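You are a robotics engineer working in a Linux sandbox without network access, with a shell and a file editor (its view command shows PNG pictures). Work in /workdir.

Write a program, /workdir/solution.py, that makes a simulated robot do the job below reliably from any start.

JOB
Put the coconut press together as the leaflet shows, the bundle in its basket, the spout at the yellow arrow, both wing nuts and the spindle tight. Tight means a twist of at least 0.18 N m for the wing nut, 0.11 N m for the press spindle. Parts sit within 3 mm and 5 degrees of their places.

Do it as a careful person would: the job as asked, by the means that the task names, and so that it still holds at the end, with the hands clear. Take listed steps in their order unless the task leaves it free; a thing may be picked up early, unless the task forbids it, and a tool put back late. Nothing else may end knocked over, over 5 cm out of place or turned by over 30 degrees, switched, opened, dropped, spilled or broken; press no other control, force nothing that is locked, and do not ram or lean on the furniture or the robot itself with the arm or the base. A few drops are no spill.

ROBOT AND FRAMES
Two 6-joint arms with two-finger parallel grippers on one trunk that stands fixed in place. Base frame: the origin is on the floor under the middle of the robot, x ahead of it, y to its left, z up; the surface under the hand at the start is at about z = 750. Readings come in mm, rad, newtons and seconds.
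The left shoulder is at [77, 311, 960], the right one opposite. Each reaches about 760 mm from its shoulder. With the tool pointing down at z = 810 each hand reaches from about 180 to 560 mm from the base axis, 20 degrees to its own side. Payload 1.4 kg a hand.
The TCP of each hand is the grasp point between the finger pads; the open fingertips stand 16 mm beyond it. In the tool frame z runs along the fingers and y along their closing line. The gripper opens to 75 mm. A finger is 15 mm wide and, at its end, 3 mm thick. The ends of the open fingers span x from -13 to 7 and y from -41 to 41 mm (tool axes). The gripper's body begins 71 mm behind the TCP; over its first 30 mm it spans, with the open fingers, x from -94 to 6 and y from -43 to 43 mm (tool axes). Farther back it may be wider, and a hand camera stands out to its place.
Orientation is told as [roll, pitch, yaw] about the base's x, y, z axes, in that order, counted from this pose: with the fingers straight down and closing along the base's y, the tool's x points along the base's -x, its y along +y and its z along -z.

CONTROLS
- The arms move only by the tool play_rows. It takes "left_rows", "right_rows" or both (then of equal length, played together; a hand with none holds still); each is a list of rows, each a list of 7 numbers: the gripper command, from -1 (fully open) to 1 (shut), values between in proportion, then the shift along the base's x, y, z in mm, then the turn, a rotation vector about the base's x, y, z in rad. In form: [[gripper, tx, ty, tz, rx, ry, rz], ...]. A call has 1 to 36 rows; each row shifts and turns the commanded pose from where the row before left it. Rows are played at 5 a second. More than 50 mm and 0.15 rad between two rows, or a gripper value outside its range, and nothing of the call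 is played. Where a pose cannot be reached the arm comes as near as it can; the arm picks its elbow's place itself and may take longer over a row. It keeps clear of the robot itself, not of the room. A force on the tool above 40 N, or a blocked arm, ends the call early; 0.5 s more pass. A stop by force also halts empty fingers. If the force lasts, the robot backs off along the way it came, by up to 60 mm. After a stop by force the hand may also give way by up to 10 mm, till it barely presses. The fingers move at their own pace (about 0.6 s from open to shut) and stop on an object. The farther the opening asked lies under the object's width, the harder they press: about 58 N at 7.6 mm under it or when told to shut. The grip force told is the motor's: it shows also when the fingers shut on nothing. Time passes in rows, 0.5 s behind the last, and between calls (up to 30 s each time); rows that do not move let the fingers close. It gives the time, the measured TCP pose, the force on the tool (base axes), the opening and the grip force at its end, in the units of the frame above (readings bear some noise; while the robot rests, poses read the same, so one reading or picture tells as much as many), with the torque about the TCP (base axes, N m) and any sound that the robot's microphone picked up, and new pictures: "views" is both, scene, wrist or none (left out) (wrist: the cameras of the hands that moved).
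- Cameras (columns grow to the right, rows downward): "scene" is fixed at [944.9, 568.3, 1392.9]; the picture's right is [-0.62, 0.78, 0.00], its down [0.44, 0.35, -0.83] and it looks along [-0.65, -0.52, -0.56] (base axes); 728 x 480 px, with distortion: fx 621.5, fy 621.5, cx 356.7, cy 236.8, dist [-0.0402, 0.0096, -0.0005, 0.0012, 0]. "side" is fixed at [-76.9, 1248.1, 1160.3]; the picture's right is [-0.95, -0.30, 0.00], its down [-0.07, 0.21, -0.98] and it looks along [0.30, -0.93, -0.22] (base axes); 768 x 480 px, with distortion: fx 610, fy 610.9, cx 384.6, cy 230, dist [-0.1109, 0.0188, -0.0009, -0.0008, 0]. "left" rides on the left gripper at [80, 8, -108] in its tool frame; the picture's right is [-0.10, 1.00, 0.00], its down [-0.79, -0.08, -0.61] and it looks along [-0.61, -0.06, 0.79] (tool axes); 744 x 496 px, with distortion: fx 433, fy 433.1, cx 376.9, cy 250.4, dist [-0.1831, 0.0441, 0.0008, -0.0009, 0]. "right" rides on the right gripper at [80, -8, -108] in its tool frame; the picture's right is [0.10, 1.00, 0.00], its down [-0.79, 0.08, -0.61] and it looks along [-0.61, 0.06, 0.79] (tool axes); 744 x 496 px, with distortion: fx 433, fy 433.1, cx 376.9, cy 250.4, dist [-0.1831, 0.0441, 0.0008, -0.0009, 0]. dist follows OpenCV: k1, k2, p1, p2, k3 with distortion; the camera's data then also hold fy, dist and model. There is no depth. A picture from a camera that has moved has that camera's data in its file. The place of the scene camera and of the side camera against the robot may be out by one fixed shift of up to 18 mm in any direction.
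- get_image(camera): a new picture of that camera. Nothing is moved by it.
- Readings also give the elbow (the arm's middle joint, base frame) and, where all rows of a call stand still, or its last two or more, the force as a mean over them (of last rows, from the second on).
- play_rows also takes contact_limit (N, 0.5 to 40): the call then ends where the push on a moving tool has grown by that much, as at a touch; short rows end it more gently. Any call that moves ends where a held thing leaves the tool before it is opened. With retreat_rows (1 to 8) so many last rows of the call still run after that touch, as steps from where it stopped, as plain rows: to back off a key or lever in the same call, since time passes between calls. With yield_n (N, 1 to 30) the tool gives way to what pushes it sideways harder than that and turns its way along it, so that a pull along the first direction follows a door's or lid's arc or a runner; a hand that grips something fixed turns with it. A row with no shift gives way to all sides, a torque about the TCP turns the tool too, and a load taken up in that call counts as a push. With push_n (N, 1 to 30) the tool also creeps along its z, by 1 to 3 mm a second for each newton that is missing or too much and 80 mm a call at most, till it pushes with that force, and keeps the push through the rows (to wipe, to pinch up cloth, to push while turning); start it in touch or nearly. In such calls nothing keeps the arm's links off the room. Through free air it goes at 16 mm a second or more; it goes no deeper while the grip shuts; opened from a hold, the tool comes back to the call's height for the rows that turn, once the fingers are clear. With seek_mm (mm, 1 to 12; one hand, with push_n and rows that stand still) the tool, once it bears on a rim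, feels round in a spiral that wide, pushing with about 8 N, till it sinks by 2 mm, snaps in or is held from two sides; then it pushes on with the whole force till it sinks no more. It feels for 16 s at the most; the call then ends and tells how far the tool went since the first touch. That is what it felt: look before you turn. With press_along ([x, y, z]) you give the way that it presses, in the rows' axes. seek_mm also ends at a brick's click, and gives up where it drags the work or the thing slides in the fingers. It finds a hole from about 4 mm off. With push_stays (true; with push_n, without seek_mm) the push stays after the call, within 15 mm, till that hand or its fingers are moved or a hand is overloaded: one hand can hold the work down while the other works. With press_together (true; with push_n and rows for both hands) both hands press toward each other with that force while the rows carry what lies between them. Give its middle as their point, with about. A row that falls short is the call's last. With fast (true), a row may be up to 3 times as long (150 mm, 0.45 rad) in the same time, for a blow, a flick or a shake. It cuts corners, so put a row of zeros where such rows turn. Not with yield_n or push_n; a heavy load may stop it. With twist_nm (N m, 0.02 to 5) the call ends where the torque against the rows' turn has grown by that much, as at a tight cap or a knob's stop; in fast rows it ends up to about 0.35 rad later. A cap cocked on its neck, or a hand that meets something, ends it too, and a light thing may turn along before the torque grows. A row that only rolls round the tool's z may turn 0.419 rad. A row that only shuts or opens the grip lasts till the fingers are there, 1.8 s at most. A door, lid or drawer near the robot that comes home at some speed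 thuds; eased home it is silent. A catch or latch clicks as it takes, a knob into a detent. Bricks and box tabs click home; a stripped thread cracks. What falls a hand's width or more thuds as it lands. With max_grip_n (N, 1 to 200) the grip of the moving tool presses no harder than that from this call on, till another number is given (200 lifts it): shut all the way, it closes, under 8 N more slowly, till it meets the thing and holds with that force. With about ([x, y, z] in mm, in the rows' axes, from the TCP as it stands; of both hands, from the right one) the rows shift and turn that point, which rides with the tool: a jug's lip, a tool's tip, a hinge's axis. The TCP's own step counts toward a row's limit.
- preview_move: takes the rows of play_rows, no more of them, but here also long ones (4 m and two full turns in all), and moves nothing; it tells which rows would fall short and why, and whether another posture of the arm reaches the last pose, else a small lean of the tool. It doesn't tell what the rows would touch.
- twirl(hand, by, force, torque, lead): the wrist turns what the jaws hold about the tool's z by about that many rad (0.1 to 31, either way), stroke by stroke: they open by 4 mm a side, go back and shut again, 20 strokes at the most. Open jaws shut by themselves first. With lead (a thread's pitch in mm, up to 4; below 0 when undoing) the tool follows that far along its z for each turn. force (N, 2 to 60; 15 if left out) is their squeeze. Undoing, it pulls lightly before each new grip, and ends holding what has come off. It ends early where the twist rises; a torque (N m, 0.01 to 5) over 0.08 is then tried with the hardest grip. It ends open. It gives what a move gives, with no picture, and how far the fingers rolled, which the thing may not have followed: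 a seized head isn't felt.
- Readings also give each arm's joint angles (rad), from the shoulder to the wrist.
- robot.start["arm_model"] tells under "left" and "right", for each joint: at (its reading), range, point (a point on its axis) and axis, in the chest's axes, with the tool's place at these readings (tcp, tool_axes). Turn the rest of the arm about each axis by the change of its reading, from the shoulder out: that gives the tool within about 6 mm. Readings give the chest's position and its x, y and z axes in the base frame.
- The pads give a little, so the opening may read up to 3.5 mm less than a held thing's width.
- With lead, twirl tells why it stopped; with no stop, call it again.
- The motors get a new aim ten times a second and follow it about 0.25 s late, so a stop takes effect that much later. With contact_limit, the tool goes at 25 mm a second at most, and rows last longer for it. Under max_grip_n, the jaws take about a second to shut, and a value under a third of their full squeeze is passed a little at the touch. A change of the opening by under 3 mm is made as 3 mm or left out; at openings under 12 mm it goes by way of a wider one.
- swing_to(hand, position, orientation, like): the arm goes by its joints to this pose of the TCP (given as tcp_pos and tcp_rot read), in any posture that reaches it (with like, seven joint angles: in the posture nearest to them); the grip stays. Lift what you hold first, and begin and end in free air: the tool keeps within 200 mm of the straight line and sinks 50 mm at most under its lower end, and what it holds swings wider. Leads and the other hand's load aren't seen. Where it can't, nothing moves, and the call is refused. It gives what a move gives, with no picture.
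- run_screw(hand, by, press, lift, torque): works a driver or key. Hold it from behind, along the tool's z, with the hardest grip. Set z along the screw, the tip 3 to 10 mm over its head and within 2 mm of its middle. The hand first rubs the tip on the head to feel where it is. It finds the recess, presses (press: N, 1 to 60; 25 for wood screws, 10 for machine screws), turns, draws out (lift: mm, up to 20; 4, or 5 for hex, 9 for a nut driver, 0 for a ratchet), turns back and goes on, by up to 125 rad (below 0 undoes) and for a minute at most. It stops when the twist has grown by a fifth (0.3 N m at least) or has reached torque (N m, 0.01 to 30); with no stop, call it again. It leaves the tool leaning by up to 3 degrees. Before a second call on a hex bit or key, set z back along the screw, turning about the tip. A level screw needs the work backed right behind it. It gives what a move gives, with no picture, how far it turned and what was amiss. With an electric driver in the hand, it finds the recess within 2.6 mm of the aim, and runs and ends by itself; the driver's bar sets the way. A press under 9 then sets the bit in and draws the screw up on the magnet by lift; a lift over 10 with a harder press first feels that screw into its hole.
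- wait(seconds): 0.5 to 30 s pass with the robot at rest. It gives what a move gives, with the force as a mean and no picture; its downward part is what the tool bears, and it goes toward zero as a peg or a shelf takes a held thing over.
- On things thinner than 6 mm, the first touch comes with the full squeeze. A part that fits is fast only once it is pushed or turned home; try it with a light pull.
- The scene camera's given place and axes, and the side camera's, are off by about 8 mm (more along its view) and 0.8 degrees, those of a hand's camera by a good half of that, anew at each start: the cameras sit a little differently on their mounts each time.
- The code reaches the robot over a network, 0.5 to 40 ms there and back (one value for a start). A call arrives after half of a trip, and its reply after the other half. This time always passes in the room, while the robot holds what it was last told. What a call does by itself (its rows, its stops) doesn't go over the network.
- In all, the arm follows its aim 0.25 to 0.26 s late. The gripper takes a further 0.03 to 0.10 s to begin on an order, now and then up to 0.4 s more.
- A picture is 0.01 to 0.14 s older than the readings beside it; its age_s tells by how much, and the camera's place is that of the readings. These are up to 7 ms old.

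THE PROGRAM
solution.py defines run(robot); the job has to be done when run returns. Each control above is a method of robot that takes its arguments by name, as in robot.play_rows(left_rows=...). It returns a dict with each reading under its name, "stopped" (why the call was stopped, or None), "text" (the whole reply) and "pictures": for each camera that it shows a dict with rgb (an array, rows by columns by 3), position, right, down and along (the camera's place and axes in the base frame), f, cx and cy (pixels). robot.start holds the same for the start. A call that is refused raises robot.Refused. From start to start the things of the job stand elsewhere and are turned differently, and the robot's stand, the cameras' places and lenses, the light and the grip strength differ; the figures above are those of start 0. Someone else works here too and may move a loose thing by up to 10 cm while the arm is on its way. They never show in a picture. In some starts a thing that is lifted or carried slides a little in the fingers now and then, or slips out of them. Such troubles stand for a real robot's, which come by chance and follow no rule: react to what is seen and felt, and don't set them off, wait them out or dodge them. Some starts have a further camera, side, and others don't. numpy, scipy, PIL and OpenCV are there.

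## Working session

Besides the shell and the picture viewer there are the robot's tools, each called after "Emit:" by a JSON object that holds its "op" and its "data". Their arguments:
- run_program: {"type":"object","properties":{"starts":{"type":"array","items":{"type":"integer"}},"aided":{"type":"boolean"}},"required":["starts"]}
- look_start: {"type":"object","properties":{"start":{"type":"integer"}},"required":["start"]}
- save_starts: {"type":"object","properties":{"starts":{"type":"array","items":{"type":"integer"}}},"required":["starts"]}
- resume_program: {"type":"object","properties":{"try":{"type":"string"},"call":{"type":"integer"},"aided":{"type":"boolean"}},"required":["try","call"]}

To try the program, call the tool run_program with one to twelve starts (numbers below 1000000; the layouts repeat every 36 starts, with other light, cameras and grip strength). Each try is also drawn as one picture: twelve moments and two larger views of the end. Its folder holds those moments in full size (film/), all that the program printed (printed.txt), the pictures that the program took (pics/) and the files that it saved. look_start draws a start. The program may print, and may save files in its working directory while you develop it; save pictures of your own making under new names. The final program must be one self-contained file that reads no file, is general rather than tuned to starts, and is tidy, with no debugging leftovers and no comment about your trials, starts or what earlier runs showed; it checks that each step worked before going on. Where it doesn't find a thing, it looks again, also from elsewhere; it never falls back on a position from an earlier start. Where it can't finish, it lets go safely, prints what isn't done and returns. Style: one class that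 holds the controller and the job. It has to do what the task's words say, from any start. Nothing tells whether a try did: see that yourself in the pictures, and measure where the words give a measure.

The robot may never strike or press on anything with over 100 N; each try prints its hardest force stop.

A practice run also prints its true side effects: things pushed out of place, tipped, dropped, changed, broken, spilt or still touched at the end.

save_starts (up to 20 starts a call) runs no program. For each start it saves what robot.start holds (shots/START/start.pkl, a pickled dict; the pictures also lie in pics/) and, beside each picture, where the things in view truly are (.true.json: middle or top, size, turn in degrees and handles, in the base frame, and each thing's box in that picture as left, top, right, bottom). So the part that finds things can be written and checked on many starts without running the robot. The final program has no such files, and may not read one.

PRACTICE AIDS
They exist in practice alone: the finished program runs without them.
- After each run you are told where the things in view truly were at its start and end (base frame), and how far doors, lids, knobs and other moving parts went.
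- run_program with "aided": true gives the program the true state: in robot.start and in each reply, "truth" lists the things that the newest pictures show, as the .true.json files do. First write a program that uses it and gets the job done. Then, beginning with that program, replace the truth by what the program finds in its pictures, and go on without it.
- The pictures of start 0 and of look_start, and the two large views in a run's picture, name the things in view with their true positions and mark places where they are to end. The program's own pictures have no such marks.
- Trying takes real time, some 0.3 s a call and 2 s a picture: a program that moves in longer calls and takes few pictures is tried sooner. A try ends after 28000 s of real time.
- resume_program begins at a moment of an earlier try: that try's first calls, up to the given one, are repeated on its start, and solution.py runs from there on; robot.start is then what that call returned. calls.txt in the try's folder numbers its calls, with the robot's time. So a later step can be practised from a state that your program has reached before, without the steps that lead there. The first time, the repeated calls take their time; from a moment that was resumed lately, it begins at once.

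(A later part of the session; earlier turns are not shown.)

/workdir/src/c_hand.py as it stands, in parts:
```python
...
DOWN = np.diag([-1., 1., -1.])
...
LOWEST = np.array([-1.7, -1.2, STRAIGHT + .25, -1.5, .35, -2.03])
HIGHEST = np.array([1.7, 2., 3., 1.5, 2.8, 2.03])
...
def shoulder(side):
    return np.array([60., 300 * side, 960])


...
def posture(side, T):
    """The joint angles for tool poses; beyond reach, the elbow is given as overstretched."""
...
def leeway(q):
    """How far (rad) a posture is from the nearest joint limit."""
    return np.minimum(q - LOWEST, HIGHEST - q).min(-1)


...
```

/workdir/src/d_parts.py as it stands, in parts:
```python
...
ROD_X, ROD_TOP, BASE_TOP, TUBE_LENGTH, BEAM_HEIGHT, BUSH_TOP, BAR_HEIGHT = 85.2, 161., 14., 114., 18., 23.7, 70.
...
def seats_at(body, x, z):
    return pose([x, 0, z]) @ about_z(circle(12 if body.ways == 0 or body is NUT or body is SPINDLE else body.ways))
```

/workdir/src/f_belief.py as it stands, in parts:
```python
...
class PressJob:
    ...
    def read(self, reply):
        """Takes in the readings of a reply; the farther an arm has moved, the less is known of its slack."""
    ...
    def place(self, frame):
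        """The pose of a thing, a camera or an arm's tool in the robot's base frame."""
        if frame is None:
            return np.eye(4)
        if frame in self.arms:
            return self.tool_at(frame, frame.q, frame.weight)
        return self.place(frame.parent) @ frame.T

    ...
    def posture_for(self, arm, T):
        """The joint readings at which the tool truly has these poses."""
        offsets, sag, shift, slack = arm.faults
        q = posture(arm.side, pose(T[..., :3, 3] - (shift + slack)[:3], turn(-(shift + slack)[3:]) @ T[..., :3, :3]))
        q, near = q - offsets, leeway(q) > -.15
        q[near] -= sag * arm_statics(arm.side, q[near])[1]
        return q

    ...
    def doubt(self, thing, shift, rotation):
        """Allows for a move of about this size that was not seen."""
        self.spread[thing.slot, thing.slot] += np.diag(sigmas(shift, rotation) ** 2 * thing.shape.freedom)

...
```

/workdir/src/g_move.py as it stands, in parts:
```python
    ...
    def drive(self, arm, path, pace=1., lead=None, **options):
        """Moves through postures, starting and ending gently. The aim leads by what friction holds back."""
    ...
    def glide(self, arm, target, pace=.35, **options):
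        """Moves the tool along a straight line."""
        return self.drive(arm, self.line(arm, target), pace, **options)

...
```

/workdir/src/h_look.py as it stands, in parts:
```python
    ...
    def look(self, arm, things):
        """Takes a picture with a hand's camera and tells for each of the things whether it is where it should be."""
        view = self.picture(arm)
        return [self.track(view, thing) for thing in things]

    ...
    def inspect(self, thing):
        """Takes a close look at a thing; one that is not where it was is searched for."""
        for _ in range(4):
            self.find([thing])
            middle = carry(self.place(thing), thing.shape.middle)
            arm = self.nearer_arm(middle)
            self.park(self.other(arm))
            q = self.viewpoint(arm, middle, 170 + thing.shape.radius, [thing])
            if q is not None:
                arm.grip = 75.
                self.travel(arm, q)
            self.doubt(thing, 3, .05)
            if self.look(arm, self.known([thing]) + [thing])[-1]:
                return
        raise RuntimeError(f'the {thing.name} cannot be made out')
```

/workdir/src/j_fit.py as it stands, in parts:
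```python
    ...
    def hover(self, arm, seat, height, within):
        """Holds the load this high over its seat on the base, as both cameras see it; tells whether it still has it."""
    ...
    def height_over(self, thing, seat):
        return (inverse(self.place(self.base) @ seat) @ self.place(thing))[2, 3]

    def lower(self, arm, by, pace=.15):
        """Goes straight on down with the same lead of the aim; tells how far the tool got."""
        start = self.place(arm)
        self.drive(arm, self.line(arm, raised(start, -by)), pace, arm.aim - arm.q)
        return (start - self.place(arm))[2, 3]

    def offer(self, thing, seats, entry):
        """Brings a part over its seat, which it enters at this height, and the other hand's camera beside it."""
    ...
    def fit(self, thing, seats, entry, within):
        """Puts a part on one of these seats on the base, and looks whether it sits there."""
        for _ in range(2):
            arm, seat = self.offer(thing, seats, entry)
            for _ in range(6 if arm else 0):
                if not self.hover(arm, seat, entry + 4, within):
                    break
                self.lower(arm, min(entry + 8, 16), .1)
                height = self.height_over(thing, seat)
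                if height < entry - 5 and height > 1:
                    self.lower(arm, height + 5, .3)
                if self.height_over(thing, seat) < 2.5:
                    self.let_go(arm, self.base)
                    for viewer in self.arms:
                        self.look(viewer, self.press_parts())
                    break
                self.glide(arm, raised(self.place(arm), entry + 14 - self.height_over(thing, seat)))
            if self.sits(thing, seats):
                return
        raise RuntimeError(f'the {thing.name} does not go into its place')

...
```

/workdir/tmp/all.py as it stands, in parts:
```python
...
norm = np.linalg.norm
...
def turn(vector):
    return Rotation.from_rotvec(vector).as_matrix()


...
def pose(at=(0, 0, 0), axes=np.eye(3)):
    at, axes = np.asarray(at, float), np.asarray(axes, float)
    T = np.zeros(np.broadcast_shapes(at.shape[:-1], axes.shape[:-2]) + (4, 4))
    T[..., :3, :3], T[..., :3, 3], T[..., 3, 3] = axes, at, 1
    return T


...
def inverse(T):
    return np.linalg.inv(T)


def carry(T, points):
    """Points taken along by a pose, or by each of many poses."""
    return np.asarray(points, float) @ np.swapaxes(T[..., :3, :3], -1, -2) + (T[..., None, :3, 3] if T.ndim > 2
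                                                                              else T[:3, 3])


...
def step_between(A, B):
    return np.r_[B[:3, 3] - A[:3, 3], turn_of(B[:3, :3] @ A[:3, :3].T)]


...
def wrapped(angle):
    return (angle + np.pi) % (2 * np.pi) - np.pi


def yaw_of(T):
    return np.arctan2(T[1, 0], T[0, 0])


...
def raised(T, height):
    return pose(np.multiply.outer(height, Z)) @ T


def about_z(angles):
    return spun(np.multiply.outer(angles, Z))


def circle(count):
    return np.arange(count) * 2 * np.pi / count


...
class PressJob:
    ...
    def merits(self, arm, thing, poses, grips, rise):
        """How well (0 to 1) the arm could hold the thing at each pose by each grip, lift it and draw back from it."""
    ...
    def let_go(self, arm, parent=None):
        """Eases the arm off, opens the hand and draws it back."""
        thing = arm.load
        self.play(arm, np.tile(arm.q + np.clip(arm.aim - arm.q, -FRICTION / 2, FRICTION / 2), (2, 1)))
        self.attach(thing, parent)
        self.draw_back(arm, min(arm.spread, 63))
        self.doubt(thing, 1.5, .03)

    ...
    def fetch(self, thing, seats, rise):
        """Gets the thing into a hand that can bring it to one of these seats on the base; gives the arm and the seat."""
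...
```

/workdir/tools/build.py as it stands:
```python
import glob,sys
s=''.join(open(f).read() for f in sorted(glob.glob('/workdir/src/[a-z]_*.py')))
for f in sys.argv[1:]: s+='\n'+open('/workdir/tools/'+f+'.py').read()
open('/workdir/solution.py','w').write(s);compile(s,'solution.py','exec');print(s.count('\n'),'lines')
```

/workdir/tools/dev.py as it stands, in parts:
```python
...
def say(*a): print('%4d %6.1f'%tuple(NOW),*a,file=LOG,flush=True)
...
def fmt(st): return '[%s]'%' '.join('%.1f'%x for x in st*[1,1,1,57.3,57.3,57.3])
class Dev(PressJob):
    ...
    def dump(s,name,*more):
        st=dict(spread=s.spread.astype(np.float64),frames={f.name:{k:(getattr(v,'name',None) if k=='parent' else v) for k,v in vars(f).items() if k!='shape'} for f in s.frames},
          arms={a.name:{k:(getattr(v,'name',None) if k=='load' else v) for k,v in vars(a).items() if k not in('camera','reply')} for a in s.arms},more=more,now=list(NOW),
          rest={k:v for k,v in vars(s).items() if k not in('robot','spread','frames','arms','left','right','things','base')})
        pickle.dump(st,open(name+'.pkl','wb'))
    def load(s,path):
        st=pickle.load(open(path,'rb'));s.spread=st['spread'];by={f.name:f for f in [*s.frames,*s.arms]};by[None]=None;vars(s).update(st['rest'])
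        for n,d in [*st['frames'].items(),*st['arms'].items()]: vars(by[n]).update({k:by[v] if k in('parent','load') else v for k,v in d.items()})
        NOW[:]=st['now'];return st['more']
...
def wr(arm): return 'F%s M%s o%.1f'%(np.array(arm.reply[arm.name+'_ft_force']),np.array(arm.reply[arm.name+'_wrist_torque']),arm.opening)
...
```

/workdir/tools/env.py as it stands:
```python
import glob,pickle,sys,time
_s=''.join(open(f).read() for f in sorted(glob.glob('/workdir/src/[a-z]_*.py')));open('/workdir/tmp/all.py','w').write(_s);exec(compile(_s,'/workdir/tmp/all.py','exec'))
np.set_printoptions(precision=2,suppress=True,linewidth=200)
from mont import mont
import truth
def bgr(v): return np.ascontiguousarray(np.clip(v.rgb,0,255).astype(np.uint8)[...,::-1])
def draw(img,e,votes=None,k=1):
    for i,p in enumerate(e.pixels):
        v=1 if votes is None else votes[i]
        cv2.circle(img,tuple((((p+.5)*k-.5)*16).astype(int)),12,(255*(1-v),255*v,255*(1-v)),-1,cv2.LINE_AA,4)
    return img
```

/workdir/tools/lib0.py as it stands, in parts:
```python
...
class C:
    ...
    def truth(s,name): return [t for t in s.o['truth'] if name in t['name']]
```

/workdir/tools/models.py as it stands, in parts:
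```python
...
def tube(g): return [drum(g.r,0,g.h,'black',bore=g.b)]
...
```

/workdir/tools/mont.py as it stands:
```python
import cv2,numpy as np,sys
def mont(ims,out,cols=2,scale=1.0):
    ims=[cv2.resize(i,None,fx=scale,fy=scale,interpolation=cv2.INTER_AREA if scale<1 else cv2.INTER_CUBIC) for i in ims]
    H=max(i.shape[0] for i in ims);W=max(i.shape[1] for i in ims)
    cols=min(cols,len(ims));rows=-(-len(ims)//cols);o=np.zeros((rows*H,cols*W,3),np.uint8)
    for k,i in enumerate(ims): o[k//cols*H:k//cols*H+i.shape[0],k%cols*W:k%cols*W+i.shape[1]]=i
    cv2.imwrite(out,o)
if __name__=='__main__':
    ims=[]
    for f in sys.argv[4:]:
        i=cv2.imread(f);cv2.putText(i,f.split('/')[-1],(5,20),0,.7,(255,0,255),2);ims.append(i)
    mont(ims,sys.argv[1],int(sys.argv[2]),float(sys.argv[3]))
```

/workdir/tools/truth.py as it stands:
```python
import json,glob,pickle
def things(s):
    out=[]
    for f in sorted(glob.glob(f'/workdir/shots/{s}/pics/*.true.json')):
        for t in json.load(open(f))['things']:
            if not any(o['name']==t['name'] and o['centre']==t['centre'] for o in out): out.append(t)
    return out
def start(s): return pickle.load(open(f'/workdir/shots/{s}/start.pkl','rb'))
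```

```bash
cd /workdir && awk '$1>=212 && $1<=240' runs/014_start0/log.txt | grep -v -E "see . (pan|basket|bundle|plate)" | cut -c1-170; echo; awk '$1>=378 && $1<=385' runs/014_start0/log.txt | grep -v -E "see . (pan|basket|bundle|plate)" | cut -c1-170
```

```text
 212  352.5  see r first tube True m0.89 w147 [-0.4 -1.1 0.1 -0.8 0.1 -0.0] -> [ 458.1 -181.9  790.8] y-83.1 l1.5
 212  352.5 take right first tube => (True, 'F[-0.1 -0.9 -2.4] M[ 0.   -0.08  0.02] o18.6', '[1.9 -0.5 -2.1 0.1 1.1 -0.3]', array([ -1., -15., -15.,   5.,  -4.,  -2.])) c
 213  356.0 travel r [ 467.   51. 1030.]  err [-2.1 -0.5 -2.1 -0.5 0.6 0.1] cpu0.1
 214  356.0  see r first tube True m0.95 w136 [0.6 0.5 0.1 0.2 -0.3 -0.0] -> [467.9  51.8 926.8] y-101.6 l0.7
 215  360.8 travel l [438. 181. 997.]  err [0.5 -1.4 0.8 -0.2 0.1 -0.1] cpu0.0
 216  360.8  see r first tube True m0.95 w138 [0.1 0.1 -0.0 0.1 -0.1 0.0] -> [468.3  52.1 927.1] y-101.6 l0.5
 217  360.8  see l base True m0.70 w356 [-1.6 -1.9 -1.9 -0.2 0.2 -0.2] -> [389.9  26.5 750. ] y18.2 l0.1
 217  360.8  see l first tube True m0.96 w80 [1.1 0.5 -0.2 0.1 -0.4 -0.1] -> [469.4  52.6 926.9] y-101.8 l0.1
 217  360.8   miss [-1.6 -0.4 12.0 -0.1 -0.1 -0.0] [ -1.   3.  -6. -21.   4.   3.]
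 217  360.8   miss [-1.6 -0.4 12.0 -0.1 -0.1 -0.0] [ -1.   3.  -6. -21.   4.   3.]
 218  362.6   miss [0.1 1.3 -0.3 0.2 -0.2 0.1] [ -4.   4.  -0. -10.   4.   3.]
 219  364.1   miss [0.2 1.4 2.9 0.1 -0.3 0.0] [ -7.   3.  11. -18.   0.   3.]
 220  365.6   miss [-0.6 -1.3 -1.5 -0.2 0.2 0.1] [ -4.   5.   2. -17.   3.   6.]
 221  367.1   miss [0.2 0.7 2.3 0.3 -0.0 0.1] [ -4.   4.  11. -19.   6.   4.]
 222  368.6   miss [-0.3 0.2 -2.7 -0.2 0.4 -0.1] [ -5.  -1.   9. -20.   4.   1.]
 223  370.1   miss [0.4 0.6 0.8 -0.0 -0.2 0.1] [ -6.  -0.  12. -19.   3.   4.]
 224  370.1  see r first tube True m0.96 w136 [-0.2 -0.1 0.0 -0.0 0.1 0.0] -> [471.5  53.7 915.6] y-101.7 l0.1
 225  370.1  see l base True m0.69 w352 [-0.3 -0.5 -0.2 -0.1 0.1 -0.1] -> [389.9  26.4 750. ] y18.2 l0.1
 225  370.1  see l first tube True m0.91 w87 [-1.1 0.4 -0.7 -0.3 -0.1 0.1] -> [470.6  53.8 915. ] y-101.2 l0.1
 225  370.1   miss [-0.5 0.8 0.2 -0.1 -0.1 0.5] [ -6.  -0.  12. -19.   3.   4.]
 225  370.1   miss [-0.5 0.8 0.2 -0.1 -0.1 0.5] [ -6.  -0.  12. -19.   3.   4.]
 226  371.9   miss [-0.0 -0.8 -0.9 0.0 0.1 0.1] [ -4.   2.   6. -15.   6.   5.]
 227  373.4   miss [0.2 0.1 0.5 -0.0 -0.1 0.0] [ -5.   1.   9. -16.   4.   6.]
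 227  373.4   miss [0.2 0.1 0.5 -0.0 -0.1 0.0] [ -5.   1.   9. -16.   4.   6.]
 228  375.3 lower right => 6.5 of 16.0 F[0.7 1.2 2.9] M[-0.11  0.18  0.03] o18.6 rel[94.3 2.8 159.2 2.3 -0.4 -120.2] cpu0.0
 230  377.0  see r first tube True m0.94 w137 [-0.6 -0.1 0.1 -0.0 0.4 0.1] -> [477.   57.9 924.7] y-101.7 l1.2
 231  377.0  see l base True m0.71 w356 [-0.1 -0.3 -0.2 -0.1 0.1 -0.0] -> [389.9  26.4 750. ] y18.2 l0.1
 231  377.0  see l first tube True m0.96 w75 [-0.7 -0.3 0.6 -0.4 0.4 0.2] -> [476.4  57.5 925.3] y-101.7 l0.8
 231  377.0   miss [4.4 3.0 10.4 0.7 -0.6 0.0] [-1.  4. -5. -8.  2.  1.]
 232  378.8   miss [-0.6 -1.0 -4.6 -0.5 0.6 -0.1] [  3. -19.   6. -15.   6.  -1.]
 233  380.3   miss [-0.3 0.2 -0.7 -0.4 0.2 0.0] [  1. -25.  15. -26.   3.  -4.]
 234  381.8   miss [0.5 -1.4 -0.6 -0.1 0.1 -0.0] [  5. -21.   8. -20.   6.  -3.]
 235  383.3   miss [-0.0 0.5 1.6 0.2 -0.1 0.1] [  4. -21.  13. -23.   8.  -3.]
 236  384.8   miss [-0.2 -0.1 -0.2 -0.0 -0.1 -0.2] [  2. -20.   9. -20.   3.  -6.]
 236  384.8   miss [-0.2 -0.1 -0.2 -0.0 -0.1 -0.2] [  2. -20.   9. -20.   3.  -6.]
 237  384.8  see r first tube True m0.94 w136 [-0.4 -0.2 -0.1 -0.1 0.2 0.1] -> [470.7  52.9 914.5] y-101.8 l0.3
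 238  384.8  see l base True m0.69 w351 [0.4 0.2 -0.3 -0.1 -0.0 -0.1] -> [389.9  26.4 750. ] y18.2 l0.1
 238  384.8  see l first tube True m0.94 w85 [0.8 0.3 -0.5 -0.3 0.0 0.2] -> [471.4  53.2 914.2] y-101.8 l0.4
 238  384.8   miss [0.7 0.6 -0.7 -0.2 0.1 0.0] [  2. -20.   9. -20.   3.  -6.]
 238  384.8   miss [0.7 0.6 -0.7 -0.2 0.1 0.0] [  2. -20.   9. -20.   3.  -6.]
 239  386.6   miss [0.6 0.1 0.1 -0.1 0.3 0.0] [  4. -27.  23. -32.   6.  -6.]
 239  386.6   miss [0.6 0.1 0.1 -0.1 0.3 0.0] [  4. -27.  23. -32.   6.  -6.]
 240  388.5 lower right => 15.8 of 16.0 F[2.8 1.6 1. ] M[0.02 0.05 0.04] o18.6 rel[84.1 -0.8 149.3 -0.2 -0.1 -120.0] cpu0.0

 378  582.7  see l base True m0.78 w220 [0.2 -0.0 -0.1 -0.1 -0.0 0.0] -> [389.9  26.4 750. ] y18.2 l0.2
 378  582.7  see l first tube True m0.93 w94 [1.5 0.2 -0.3 -0.2 0.3 -0.0] -> [471.4  52.7 917. ] y-131.5 l0.2
 378  582.7   miss [0.5 -0.2 2.2 -0.1 0.0 0.4] [ -2. -12.  -0.  -2.   6.  -3.]
 378  582.7   miss [0.5 -0.2 2.2 -0.1 0.0 0.4] [ -2. -12.  -0.  -2.   6.  -3.]
 379  584.5   miss [-0.6 2.1 -2.7 -0.3 0.5 0.3] [ -4. -24.  20. -19.   9.  -3.]
 380  586.0   miss [-1.0 0.7 -2.7 -0.2 0.6 0.2] [ -4. -25.  19. -22.  14.  -5.]
 381  587.5   miss [-0.7 0.5 -1.5 -0.1 0.1 -0.0] [ -5. -25.  16. -19.  10.  -7.]
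 382  589.0   miss [-0.4 0.7 -0.5 -0.2 0.1 -0.1] [ -6. -29.  24. -26.   8.  -8.]
 383  590.5   miss [0.0 -0.8 -0.2 -0.1 0.2 0.1] [ -4. -27.  22. -26.  12.  -5.]
 384  592.0   miss [0.0 0.2 -0.3 0.1 -0.2 -0.2] [ -6. -26.  17. -19.   6.  -8.]
 385  594.0 lower right => 3.5 of 16.0 F[0.1 3.6 2.6] M[-0.04  0.14  0.03] o18.2 rel[89.9 1.5 161.3 2.3 0.2 -150.3] cpu0.0
```

```bash
cd /workdir && head -3 runs/014_start0/calls.txt; sed -n 200,204p runs/014_start0/calls.txt; python3 - <<'E'
s=open('/workdir/src/j_fit.py').read()
s=s.replace("""                height = self.height_over(thing, seat)
                if height < entry - 5 and height > 1:
                    self.lower(arm, height + 5, .3)
""","""                for _ in range(4):
                    height = self.height_over(thing, seat)
                    if 1 < height < entry - 4:
                        self.lower(arm, height + 4, .3)
""")
open('/workdir/src/j_fit.py','w').write(s)
E
cat > tools/e7.py <<'E'
def main(j):
    j.load('/workdir/runs/014_start0/cp_first tube.pkl')
    for n,x,z,entry,within in (('first tube',ROD_X,14,147,.5),('second tube',-ROD_X,14,147,.5),('beam',0,128,33,.6)):
        t=j.things[n];say('=====',n);j.dump('cp_'+n);j.fit(t,seats_at(t.shape,x,z),entry,within)
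    j.dump('cp_nut');say('===== end')
E
sed -i 's/for _ in range(6 if arm else 0)/for _ in range(3 if arm else 0)/' src/j_fit.py
python3 tools/build.py dev aid e7
```

```text
1 0.1 s get_image
2 0.2 s get_image
3 2.4 s play_rows
200 332.7 s play_rows
201 332.7 s get_image
202 332.9 s get_image
203 336.5 s play_rows
204 339.7 s play_rows
1366 lines
```

Emit:
{"op": "resume_program", "data": {"try": "014_start0", "call": 202, "aided": true}}

```text
start 0: the program ran to its end; ended at 496 s after 110 calls; force stops 0; side effects: none; picture: runs/015_start0/film.png
truly, at the start (base frame, mm): press base middle [390.0, 26.0, 830.0], turned 18.0 degrees; spouted drip pan middle [469.0, 241.0, 770.0], turned -70.0 degrees; punched press basket middle [294.0, 282.0, 795.0], turned 101.0 degrees; grated coconut bundle middle [225.0, 395.0, 784.0], turned -132.0 degrees; pressing plate middle [405.0, 471.0, 783.0], turned 98.0 degrees; spacer tube middle [461.0, -179.0, 815.0], turned -83.0 degrees; spacer tube middle [469.0, -239.0, 815.0], turned -83.0 degrees; cross beam middle [527.0, -202.0, 770.0], turned -79.0 degrees; wing nut middle [269.0, -248.0, 770.0], turned -149.0 degrees; wing nut middle [280.0, -373.0, 770.0], turned 165.0 degrees; press spindle middle [454.0, -357.0, 769.0], turned 51.0 degrees; coconut press parts board middle [384.0, 326.0, 754.0], turned -86.0 degrees; coconut press parts board middle [383.0, -275.0, 769.0], turned -83.0 degrees
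truly, at the end (base frame, mm): press base middle [390.0, 26.0, 830.0], turned 18.0 degrees; spouted drip pan middle [394.0, 13.0, 777.0], turned 18.0 degrees; punched press basket middle [390.0, 26.0, 806.0], turned -127.0 degrees; pressing plate middle [389.0, 26.0, 851.0], turned 137.0 degrees; spacer tube middle [471.0, 53.0, 822.0], turned -100.0 degrees; spacer tube middle [310.0, 0.0, 822.0], turned -132.0 degrees; cross beam middle [391.0, 26.0, 891.0], turned -161.0 degrees; wing nut middle [269.0, -248.0, 770.0], turned -149.0 degrees; wing nut middle [280.0, -373.0, 770.0], turned 165.0 degrees; press spindle middle [454.0, -357.0, 769.0], turned 51.0 degrees; coconut press parts board middle [384.0, 326.0, 754.0], turned -86.0 degrees; coconut press leaflet middle [700.0, 16.0, 883.0], turned -90.0 degrees; coconut press parts board middle [383.0, -275.0, 769.0], turned -83.0 degrees
```

```bash
cd /workdir; tools/lg 015
```

```text
 202  332.7 ===== first tube
 203  336.3 travel l [ 305.  413. 1046.]  err [1.0 0.5 2.2 0.4 0.3 0.0] cpu0.1
 204  339.7 travel r [ 464. -190.  908.]  err [2.8 0.6 1.4 0.1 -0.3 -0.2] cpu0.1
 205  339.7 plan_grip first tube => right m0.63 tcp[  3.  -2. 103.] z[ 0.29  0.68 -0.67] x[-0.26 -0.62 -0.74] stopNone cpu1.2
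 206  346.7 travel r [ 447. -210.  890.]  err [-0.5 0.1 -1.4 -0.2 0.4 -0.2] cpu0.1
 212  352.9 take right first tube => (True, 'F[ 0.6  0.7 -3.2] M[-0.01 -0.03 -0.01] o18.6', '[-0.9 -0.5 -0.4 0.1 -0.4 -0.3]', array([  0., -15., -13.,   2.,  -5.,   1.])) cpu0.4
 213  356.4 travel r [ 467.   49. 1028.]  err [-2.4 -1.8 -2.7 -0.9 0.7 -0.1] cpu0.1
 215  359.4 travel l [390. 152. 980.]  err [0.7 -0.8 1.8 -0.2 0.1 0.1] cpu0.0
 227  372.6 lower right => 15.9 of 16.0 F[2.7 2.1 2.2] M[-0.02  0.07  0.01] o18.2 rel[85.0 -1.5 150.3 0.0 -0.2 -120.0] cpu0.0
 228  375.9 lower right => 127.6 of 140.3 F[ 0.4 -0.4  0.9] M[-0.07  0.05 -0.01] o18.2 rel[86.9 -0.8 22.8 1.0 -0.3 -120.2] cpu0.0
 229  377.2 lower right => 9.5 of 12.8 F[-0.5 -0.9  4.2] M[-0.25  0.25 -0.01] o18.2 rel[87.2 -0.9 13.3 1.2 -0.3 -120.2] cpu0.0
 234  381.4 sits first tube => (True, array([86.  ,  0.12, 14.72]), 'y-119.6 l0.3') cpu0.0
 234  381.4 ===== second tube
 235  384.5 travel l [ 305.  414. 1045.]  err [0.9 0.6 1.1 0.1 0.0 -0.3] cpu0.0
 236  387.5 travel r [ 458. -231.  921.]  err [-0.3 0.6 1.3 -0.1 0.1 0.4] cpu0.1
 237  387.5 plan_grip second tube => right m0.90 tcp[  3.   0. 104.] z[-0.04  0.38 -0.92] x[ 0.11 -0.92 -0.39] stopNone cpu1.7
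 238  392.9 travel r [ 471. -259.  897.]  err [-0.8 -0.1 -1.9 -0.3 0.1 0.2] cpu0.0
 244  399.1 take right second tube => (True, 'F[ 0.3 -0.2 -2.2] M[ 0.04 -0.03  0.  ] o18.2', '[-0.3 -1.0 -0.5 0.4 -0.5 -0.5]', array([  0., -23.,  -4.,   0.,  -2.,   0.])) cpu0.4
 245  402.8 travel r [ 309.   -1. 1033.]  err [0.3 1.4 0.4 0.1 -0.1 -0.1] cpu0.1
 247  406.2 travel l [256. 136. 984.]  err [0.5 0.2 1.1 -0.1 -0.2 0.3] cpu0.0
 265  428.6 lower right => 14.4 of 16.0 F[1.  1.7 0. ] M[-0.04  0.02 -0.03] o18.2 rel[-84.8 -0.4 150.9 0.3 -0.3 -150.2] cpu0.0
 266  431.9 lower right => 134.2 of 140.9 F[-0.5  0.6  0.4] M[-0.01  0.03 -0.05] o18.2 rel[-83.6 0.7 16.9 1.6 0.3 -150.1] cpu0.0
 267  433.2 lower right => 1.2 of 6.9 F[-0.1  0.4  5.5] M[-0.26  0.17  0.  ] o18.2 rel[-83.1 0.7 15.7 1.6 0.3 -150.1] cpu0.0
 268  434.5 lower right => 0.4 of 5.7 F[-0.9 -1.1  9.4] M[-0.29  0.03  0.04] o18.2 rel[-82.0 1.7 15.3 2.1 0.5 -150.0] cpu0.0
 269  435.8 lower right => 0.3 of 5.3 F[-1.9 -2.8 11.5] M[-0.17 -0.07 -0.04] o18.2 rel[-81.5 2.3 15.0 2.6 0.7 -150.0] cpu0.0
 274  440.0 sits second tube => (True, array([-84.86,   0.89,  15.04]), 'y-149.4 l0.1') cpu0.0
 274  440.0 ===== beam
 275  443.6 travel l [ 305.  412. 1046.]  err [0.7 -0.9 1.5 0.2 -0.1 -0.0] cpu0.0
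 276  447.2 travel r [ 510. -199.  912.]  err [-0.6 0.7 1.3 -0.1 -0.1 -0.0] cpu0.1
 277  447.2 plan_grip beam => right m0.67 tcp[ 3. -0. 20.] z[-0.09  0.39 -0.92] x[ 0.17 -0.9  -0.4 ] stopNone cpu0.1
 278  449.8 travel r [ 532. -222.  820.]  err [0.7 0.2 3.0 -0.5 -0.4 0.3] cpu0.0
 285  457.6 take right beam => (True, 'F[-0.5  0.7 -4. ] M[-0.02 -0.02  0.04] o31.9', '[-0.2 -0.1 -0.7 0.4 -0.2 -0.1]', array([  1., -39., -16.,   6.,  -9.,  -2.])) cpu0.4
 286  462.7 travel r [383.  23. 949.]  err [-4.3 -1.8 0.2 -0.5 1.0 0.4] cpu0.1
 288  466.7 travel l [358. 156. 995.]  err [0.3 0.6 0.9 0.1 -0.1 -0.1] cpu0.0
 304  485.8 lower right => 13.9 of 16.0 F[ 1.7  2.2 -2.8] M[0.01 0.06 0.01] o31.9 rel[0.0 -0.4 151.6 -0.4 -0.2 180.0] cpu0.0
 305  487.5 lower right => 12.4 of 27.6 F[2.2 2.2 3.1] M[-0.06  0.11 -0.01] o31.9 rel[1.0 -0.2 139.2 1.5 0.8 -180.0] cpu0.0
 306  489.0 lower right => 1.4 of 15.2 F[-0.7 -0.1  9.1] M[-0.07  0.05 -0.05] o31.9 rel[1.1 -0.1 137.8 3.0 1.5 -180.0] cpu0.0
 307  490.5 lower right => 10.1 of 13.8 F[-1.1 -0.6  7.9] M[-0.23  0.24 -0.04] o31.9 rel[1.6 0.3 127.7 4.0 1.8 -179.8] cpu0.0
 312  495.5 sits beam => (True, array([  0.69,   0.45, 129.39]), 'y-179.6 l0.2') cpu0.0
 312  495.5 ===== end
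 312  495.5 cpu 8.9794245
```

```bash
cd /workdir && cat > tools/e8.py <<'E'
def wind(j,arm,axis,angle,press,pitch=0,pace=.8,**o):
    start=j.place(arm);n=int(abs(angle)/.1)+1;a=np.arange(1,n+1)/n*angle
    T=raised(axis@about_z(a)@inverse(axis)@start,a/2/np.pi*pitch-press)
    r=j.drive(arm,np.clip(j.posture_for(arm,T),LOWEST,HIGHEST),pace,**o)
    say('wind %.0f'%(57.3*angle),r,wr(arm),'tool moved',fmt(step_between(start,j.place(arm))),'load',arm.load and fmt(step_between(np.eye(4),inverse(axis)@j.place(arm.load))))
def main(j):
    j.load('/workdir/runs/015_start0/cp_nut.pkl')
    t=j.things['first nut'];seats=pose([-ROD_X,0,147])@about_z(circle(24))
    arm,seat=j.fetch(t,seats,32)
    m=j.merits(arm,t,j.place(j.base)@seats,Record(tool=inverse(t.T)[None],opening=np.array([arm.spread])),32)[:,0];say(m)
    run=np.sum(np.minimum.accumulate([np.roll(m,k) for k in range(15)]),0);say(run)
    arm,seat=j.offer(t,seats[[run.argmax()]],14)
    j.hover(arm,seat,18,.5);j.dump('cp_hover')
    j.lower(arm,10,.1)
    for v in j.arms: j.look(v,[j.base,t])
    j.dump('cp_on')
    axis=j.place(j.base)@seat
    for k in range(4):
        wind(j,arm,axis,-np.pi/4,5)
        j.look(j.left,[j.base,t])
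    j.dump('cp_turned')
    for k in range(3): j.lower(arm,-8,.1)
    for v in j.arms: j.look(v,[j.base,t])
E
python3 tools/build.py dev aid e8
```

```text
1384 lines
```

Emit:
{"op": "resume_program", "data": {"try": "015_start0", "call": 312, "aided": true}}

```text
start 0: the program ran to its end; ended at 548 s after 41 calls; force stops 0; side effects: none; picture: runs/016_start0/film.png
truly, at the start (base frame, mm): press base middle [390.0, 26.0, 830.0], turned 18.0 degrees; spouted drip pan middle [469.0, 241.0, 770.0], turned -70.0 degrees; punched press basket middle [294.0, 282.0, 795.0], turned 101.0 degrees; grated coconut bundle middle [225.0, 395.0, 784.0], turned -132.0 degrees; pressing plate middle [405.0, 471.0, 783.0], turned 98.0 degrees; spacer tube middle [461.0, -179.0, 815.0], turned -83.0 degrees; spacer tube middle [469.0, -239.0, 815.0], turned -83.0 degrees; cross beam middle [527.0, -202.0, 770.0], turned -79.0 degrees; wing nut middle [269.0, -248.0, 770.0], turned -149.0 degrees; wing nut middle [280.0, -373.0, 770.0], turned 165.0 degrees; press spindle middle [454.0, -357.0, 769.0], turned 51.0 degrees; coconut press parts board middle [384.0, 326.0, 754.0], turned -86.0 degrees; coconut press parts board middle [383.0, -275.0, 769.0], turned -83.0 degrees
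truly, at the end (base frame, mm): press base middle [390.0, 26.0, 830.0], turned 18.0 degrees; spouted drip pan middle [394.0, 13.0, 777.0], turned 18.0 degrees; punched press basket middle [390.0, 26.0, 806.0], turned -127.0 degrees; pressing plate middle [389.0, 26.0, 851.0], turned 138.0 degrees; spacer tube middle [471.0, 53.0, 822.0], turned -100.0 degrees; spacer tube middle [310.0, 0.0, 822.0], turned -132.0 degrees; cross beam middle [391.0, 26.0, 891.0], turned -161.0 degrees; wing nut middle [309.0, -1.0, 917.0], turned 115.0 degrees; wing nut middle [280.0, -373.0, 770.0], turned 165.0 degrees; press spindle middle [454.0, -357.0, 769.0], turned 51.0 degrees; coconut press parts board middle [384.0, 326.0, 754.0], turned -86.0 degrees; coconut press parts board middle [383.0, -275.0, 769.0], turned -83.0 degrees
```

```bash
cd /workdir; grep -v -E "see . (pan|basket|bundle|plate|.* tube|.* board|beam|socket|spindle|second nut|leaflet|base)|  miss" runs/016_start0/log.txt | cut -c1-230
```

```text
 313  499.6 travel l [ 305.  413. 1045.]  err [1.2 -0.3 0.0 0.1 0.1 0.1] cpu0.0
 314  503.1 travel r [ 287. -217.  833.]  err [-0.7 -0.9 0.7 0.0 -0.1 0.1] cpu0.1
 315  503.1  see r first nut True m0.70 w103 [1.7 0.4 0.7 0.1 -1.0 0.5] -> [ 271.  -247.8  760.1] y-148.4 l1.4
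 315  503.1 plan_grip first nut => right m0.70 tcp[-4. -0. 19.] z[-0.15 -0.1  -0.98] x[-0.84 -0.51  0.19] stopNone cpu0.1
 316  505.3 travel r [ 278. -242.  821.]  err [-1.6 -0.3 0.6 -0.1 0.4 -0.0] cpu0.0
 317  505.3  see r first nut True m0.86 w101 [-1.1 -0.1 -2.0 -0.1 1.3 -0.5] -> [ 270.5 -248.   758.2] y-149.0 l0.0
 319  507.4  see r first nut True m0.62 w148 [0.1 -0.1 1.3 -0.9 0.9 0.3] -> [ 270.6 -248.   759.1] y-148.8 l1.2
 323  512.6  see r first nut True m0.63 w133 [0.1 -0.5 1.3 -0.4 0.6 0.2] -> [ 271.4 -248.6  796.6] y-148.7 l2.0
 323  512.6 take right first nut => (True, 'F[ 0.1  0.4 -1.8] M[ 0.01 -0.05  0.  ] o19.0', '[-0.2 -0.0 -0.0 -0.1 0.7 -0.2]', array([  3., -13.,  -2.,   1.,   2.,   1.])) cpu0.4
 323  512.6 [0.   0.   0.   0.   0.   0.   0.3  0.86 0.5  0.11 0.   0.   0.   0.   0.   0.   0.   0.   0.   0.01 0.41 0.78 0.39 0.  ]
 323  512.6 [0.   0.   0.   0.   0.   0.   0.3  1.16 1.3  0.45 0.   0.   0.   0.   0.   0.   0.   0.   0.   0.01 0.42 1.19 1.17 0.  ]
 324  517.3 travel r [312.  -3. 950.]  err [0.6 -0.1 1.7 -0.0 -0.2 -0.2] cpu0.1
 325  517.3  see r first nut True m0.75 w133 [0.1 -0.0 -0.4 0.3 0.3 0.1] -> [309.8  -0.6 931. ] y138.2 l0.3
 326  522.0 travel l [ 281.  183. 1009.]  err [0.8 -0.1 2.6 -0.3 -0.2 -0.1] cpu0.0
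 327  522.0  see r first nut True m0.76 w131 [-0.0 0.0 0.0 0.1 0.0 -0.0] -> [310.8  -1.7 930.2] y138.1 l0.2
 328  522.0  see l first nut True m0.76 w44 [0.5 -0.4 -0.1 -0.7 -1.1 0.7] -> [311.   -1.7 930.1] y138.2 l0.5
 332  526.8  see r first nut True m0.71 w131 [-0.2 0.1 0.5 0.1 0.4 -0.0] -> [309.7  -0.8 915. ] y138.4 l0.2
 333  526.8  see l first nut True m0.61 w44 [-0.0 0.1 -1.5 -0.3 -0.7 0.6] -> [309.8  -0.9 913.7] y138.5 l0.3
 338  534.9 lower right => 10.0 of 10.0 F[ 0.4 -2.4  0.5] M[-0.01  0.04  0.06] o19.0 rel[-84.9 0.1 155.6 -0.3 -0.2 120.1] cpu0.0
 339  534.9  see l first nut True m0.69 w41 [0.2 -1.8 0.1 -0.2 0.2 0.1] -> [309.7  -0.3 906.2] y138.3 l0.1
 340  534.9  see r first nut True m0.71 w123 [-0.4 0.3 1.1 0.6 1.3 -0.3] -> [309.7  -0.3 906.2] y138.2 l0.3
 341  537.6 wind -45 None F[5.4 1.5 3.3] M[-0.1   0.49  0.07] o19.0 tool moved [-2.9 -0.6 -0.3 2.5 -1.9 -36.3] load [0.9 -0.7 8.8 -3.3 -0.5 -36.4]
 342  537.6  see l first nut True m0.57 w47 [0.8 -2.3 -1.2 1.4 1.0 -0.5] -> [309.8   0.7 905.7] y101.8 l3.2
 343  539.6 wind -45 None F[ 8.  -2.3  4.5] M[-0.06  0.3  -0.05] o20.5 tool moved [-7.1 2.3 1.2 -4.5 -17.7 3.6] load [2.0 -1.0 10.5 -16.5 11.9 -32.1]
 344  539.6  see l first nut False m0.33 w44 [2.4 -0.6 -1.5 -1.0 1.7 0.2] -> [308.7   1.7 907.7] y104.8 l20.0
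 345  541.6 TEXT play_rows stopped in row 7 (right hand): the held thing left the tool; the commanded pose is now the measured one
 345  541.6 wind -45 stopped in row 7 (right hand): the held thing left the tool; the commanded pose is now the measured one F[-1.7 -3.2 -1.2] M[ 0.03  0.01 -0.02] o0.0 tool moved [-33.7 -4.0 -20.1 -15.6 -2.1 8.4] load [21.0 27.1 
 346  541.6  see l first nut False m0.03 w41 [-0.8 -0.2 0.4 0.0 -0.2 -0.0] -> [275.6  -6.6 887.9] y114.0 l26.7
 347  543.6 wind -45 None F[-1.5 -3.6 -0.5] M[-0.01 -0.03  0.  ] o0.0 tool moved [-30.9 19.5 -13.2 -14.5 9.0 4.8] load [56.2 38.1 -22.6 4.2 29.9 -12.1]
 348  543.6  see l first nut False m0.08 w46 [-0.4 0.3 -0.5 -0.1 -0.1 -0.1] -> [242.    8.6 874.9] y126.2 l30.0
 349  545.1 lower right => -5.4 of -8.0 F[ 0.1 -1.6 -0.9] M[0.05 0.01 0.03] o0.0 rel[-147.5 29.5 129.9 -27.2 22.0 105.3] cpu0.0
 350  546.6 lower right => -6.1 of -8.0 F[ 0.7 -1.6 -1.3] M[-0.01 -0.03  0.02] o0.0 rel[-147.7 29.4 136.0 -27.1 22.3 105.4] cpu0.0
 351  548.1 lower right => -7.2 of -8.0 F[-0.5 -1.  -0.3] M[ 0.   -0.02  0.03] o0.0 rel[-147.8 29.7 143.2 -27.1 22.5 105.4] cpu0.0
 352  548.1  see l first nut False m0.06 w49 [0.4 0.1 -0.2 -0.2 -0.2 -0.3] -> [240.6   8.2 893.6] y127.2 l30.3
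 353  548.1  see r first nut False m0.06 w83 [3.0 0.6 1.1 0.5 0.1 -0.9] -> [240.9   8.1 893. ] y127.1 l30.2
 353  548.1 cpu 2.876069507
```

```bash
cd /workdir && cat > tools/t.py <<'E'
from env import *
# widest yaw window for a tool tilted about its closing line
yaws=np.radians(np.arange(-150,151,2))
for z in (915,935,960,985,1000):
  for r in (380,420,460,500,540,580,620,660):
    out=[]
    for tilt in (0,12,24,30,36,42,48,60):
        R=turn(np.outer(yaws,Z))@turn(-Y*np.radians(tilt))@DOWN
        q=posture(-1,pose([60+r,-300,z],R));ok=leeway(q)>.08
        best=max((len(x) for x in ''.join('1' if o else ' ' for o in ok).split()),default=0)*2
        out.append('%3d'%best)
    print(z,r,*out)
rows=[]
for s in range(36):
    b=[t for t in truth.things(s) if t['name']=='press base'][0];c=np.array(b['centre'][:2]);a=np.radians(b['yaw']);d=85*np.array([np.cos(a),np.sin(a)])
    f=lambda p:min(norm(p-[60,300]),norm(p-[60,-300]))
    rows.append((s,round(f(c)),round(max(f(c+d),f(c-d))),round(norm(c-[60,-300])),round(max(norm(c+d-[60,-300]),norm(c-d-[60,-300])))))
print(sorted(rows,key=lambda r:-r[1]))
E
cd tools && python3 t.py
```

```text
915 380 234 226 214 206 198 190 182 166
915 420 234 226 206 194 186 182 178 166
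915 460  38 194 178 178 174 170 166 162
915 500   0   0 146 154 154 158 158 154
915 540   0   0  62 106 122 134 138 146
915 580   0   0   0   0  74  98 114 126
915 620   0   0   0   0   0  46  78 106
915 660   0   0   0   0   0   0   0  78
935 380 234 226 210 198 190 182 178 166
935 420  70 222 190 182 178 174 170 162
935 460  14 154 166 166 166 166 162 158
935 500   0   0 130 142 150 150 154 154
935 540   0   0  14  90 114 126 134 142
935 580   0   0   0   0  62  90 106 126
935 620   0   0   0   0   0  26  70 102
935 660   0   0   0   0   0   0   0  74
960 380  92 218 190 182 178 174 170 158
960 420  24 170 170 170 166 166 162 158
960 460   0  86 146 154 154 154 154 154
960 500   0   0 110 130 138 142 146 150
960 540   0   0   0  70 102 118 126 138
960 580   0   0   0   0  34  78  98 122
960 620   0   0   0   0   0   0  58  98
960 660   0   0   0   0   0   0   0  66
985 380  16 166 166 166 166 162 158 154
985 420   0 114 150 154 154 154 154 154
985 460   0   0 126 138 142 146 150 150
985 500   0   0  78 110 126 134 138 146
985 540   0   0   0  30  86 106 118 134
985 580   0   0   0   0   0  62  90 114
985 620   0   0   0   0   0   0  38  90
985 660   0   0   0   0   0   0   0  54
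1000 380   0 134 154 158 158 154 154 150
1000 420   0  58 138 146 150 150 150 150
1000 460   0   0 110 126 138 142 146 146
1000 500   0   0  42  98 118 130 134 142
1000 540   0   0   0   0  70  98 114 130
1000 580   0   0   0   0   0  50  82 110
1000 620   0   0   0   0   0   0  18  86
1000 660   0   0   0   0   0   0   0  46
[(32, 588, 662, 588, 662), (23, 558, 635, 569, 639), (31, 551, 633, 551, 633), (19, 538, 617, 538, 617), (34, 533, 506, 543, 606), (7, 511, 562, 552, 562), (10, 502, 562, 502, 562), (8, 498, 540, 599, 684), (21, 493, 573, 536, 594), (18, 479, 553, 531, 599), (5, 473, 552, 564, 626), (28, 469, 540, 498, 540), (20, 466, 511, 567, 628), (9, 461, 530, 461, 533), (3, 454, 500, 454, 500), (33, 452, 464, 452, 464), (13, 451, 536, 523, 544), (25, 451, 496, 456, 536), (4, 443, 519, 443, 519), (29, 442, 500, 456, 529), (30, 440, 446, 440, 451), (27, 437, 438, 496, 562), (22, 436, 520, 436, 520), (0, 429, 480, 464, 541), (35, 429, 486, 429, 486), (15, 423, 504, 571, 626), (6, 420, 438, 420, 438), (11, 417, 402, 417, 489), (1, 399, 380, 399, 454), (26, 393, 454, 455, 521), (14, 392, 471, 457, 471), (2, 378, 420, 475, 537), (24, 372, 412, 372, 421), (16, 342, 413, 342, 413), (12, 338, 423, 338, 423), (17, 331, 402, 483, 542)]
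```

```bash
cd /workdir && cat > tools/e9.py <<'E'
def main(j):
    j.load('/workdir/runs/016_start0/cp_on.pkl')
    t=j.things['first nut'];arm=j.right
    j.let_go(arm,j.base)
    for v in j.arms: j.look(v,[j.base,t])
    c=carry(j.place(j.base),[-ROD_X,0,158]);d=c-shoulder(-1);b=np.arctan2(d[1],d[0])
    R=turn(Z*b)@turn(-Y*.42)@DOWN
    tool=lambda a,h=0:pose(c+20*np.stack([np.cos(a),np.sin(a),0*a],-1)+h*Z,R)@pose([-2,0,-15.5])
    a0=yaw_of(j.place(t))+np.pi/2
    arm.grip=0;j.glide(arm,tool(np.array(a0),30));j.glide(arm,tool(np.array(a0)))
    for k in range(32):
        a=a0-(k+np.arange(1,9)/8)*np.pi/2
        r=j.drive(arm,j.posture_for(arm,tool(a)),.3)
        p=carry(j.place(arm),[2,0,15.5])-c;lag=step_between(j.place(arm),tool(a[-1]))
        say('stir',k,r,wr(arm),'r%.1f z%.1f lag%.0f'%(norm(p[:2]),p[2],57.3*wrapped(np.arctan2(p[1],p[0])-a[-1])),fmt(lag))
        if k%4==3 or norm(lag[:3])>13:
            t.T=pose(t.T[:3,3],turn(Z*(np.arctan2(p[1],p[0])-.45-yaw_of(j.place(j.base)))));j.doubt(t,[.3,.3,2],[.01,.01,.3])
            for v in j.arms: j.look(v,[j.base,j.things['beam'],t])
        if norm(lag[:3])>13: break
    j.dump('cp_down')
E
python3 tools/build.py dev aid e9
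```

```text
1381 lines
```

Emit:
{"op": "resume_program", "data": {"try": "016_start0", "call": 340, "aided": true}}

```text
start 0: the program ran to its end; ended at 554 s after 12 calls; force stops 0; side effects: press nut0 is still touched; picture: runs/017_start0/film.png
truly, at the start (base frame, mm): press base middle [390.0, 26.0, 830.0], turned 18.0 degrees; spouted drip pan middle [469.0, 241.0, 770.0], turned -70.0 degrees; punched press basket middle [294.0, 282.0, 795.0], turned 101.0 degrees; grated coconut bundle middle [225.0, 395.0, 784.0], turned -132.0 degrees; pressing plate middle [405.0, 471.0, 783.0], turned 98.0 degrees; spacer tube middle [461.0, -179.0, 815.0], turned -83.0 degrees; spacer tube middle [469.0, -239.0, 815.0], turned -83.0 degrees; cross beam middle [527.0, -202.0, 770.0], turned -79.0 degrees; wing nut middle [269.0, -248.0, 770.0], turned -149.0 degrees; wing nut middle [280.0, -373.0, 770.0], turned 165.0 degrees; press spindle middle [454.0, -357.0, 769.0], turned 51.0 degrees; coconut press parts board middle [384.0, 326.0, 754.0], turned -86.0 degrees; coconut press parts board middle [383.0, -275.0, 769.0], turned -83.0 degrees
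truly, at the end (base frame, mm): press base middle [390.0, 26.0, 830.0], turned 18.0 degrees; spouted drip pan middle [394.0, 13.0, 777.0], turned 18.0 degrees; punched press basket middle [390.0, 26.0, 806.0], turned -127.0 degrees; pressing plate middle [389.0, 26.0, 851.0], turned 138.0 degrees; spacer tube middle [471.0, 53.0, 822.0], turned -100.0 degrees; spacer tube middle [310.0, 0.0, 822.0], turned -132.0 degrees; cross beam middle [391.0, 26.0, 891.0], turned -161.0 degrees; wing nut middle [309.0, -1.0, 917.0], turned 105.0 degrees; wing nut middle [280.0, -373.0, 770.0], turned 165.0 degrees; press spindle middle [454.0, -357.0, 769.0], turned 51.0 degrees; coconut press parts board middle [384.0, 326.0, 754.0], turned -86.0 degrees; coconut press parts board middle [383.0, -275.0, 769.0], turned -83.0 degrees; coconut press leaflet middle [700.0, 16.0, 883.0], turned -90.0 degrees
```

```bash
cd /workdir; grep -v -E "see . (pan|basket|bundle|plate|.* tube|.* board|beam|socket|spindle|second nut|leaflet|base)|  miss" runs/017_start0/log.txt | cut -c1-230
```

```text
 344  539.1  see l first nut True m0.71 w66 [-0.2 -1.4 -0.7 0.4 -0.4 -0.3] -> [309.7  -0.8 905.9] y137.7 l0.5
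 345  539.1  see r first nut True m0.71 w127 [0.4 0.4 0.7 -0.2 1.1 0.2] -> [309.8  -0.4 906.2] y137.8 l0.6
 349  551.8 stir 0 None F[-2.8 -4.8  0.7] M[ 0.08 -0.04 -0.02] o0.0 r18.6 z0.3 lag36 [3.4 10.9 -0.4 1.6 -0.9 0.3]
 350  553.9 stir 1 None F[-7.6 -4.9  2.5] M[ 0.04 -0.06 -0.08] o0.0 r12.6 z0.6 lag121 [24.4 11.9 -1.0 2.1 -5.3 -1.0]
 351  553.9  see l first nut True m0.68 w42 [0.2 0.8 0.4 -0.7 -2.1 -40.6] -> [309.8  -0.4 906.4] y102.9 l1.1
 352  553.9  see r first nut True m0.81 w91 [-0.7 -0.4 0.3 0.3 1.5 1.0] -> [309.7  -0.4 906.3] y103.4 l0.7
 352  553.9 cpu 0.807276835
```

```bash
cd /workdir && python3 - <<'E'
import cv2,sys,glob
sys.path.insert(0,'tools')
from mont import mont
fs=sorted(glob.glob('runs/017_start0/pics/*.png'));print(fs)
ims=[cv2.imread(f) for f in fs[-4:]]
mont(ims,'tmp/m.png',2,1.0)
E
```

```text
['runs/017_start0/pics/388_right.png', 'runs/017_start0/pics/392_left.png', 'runs/017_start0/pics/393_right.png', 'runs/017_start0/pics/400_left.png', 'runs/017_start0/pics/401_right.png']
```

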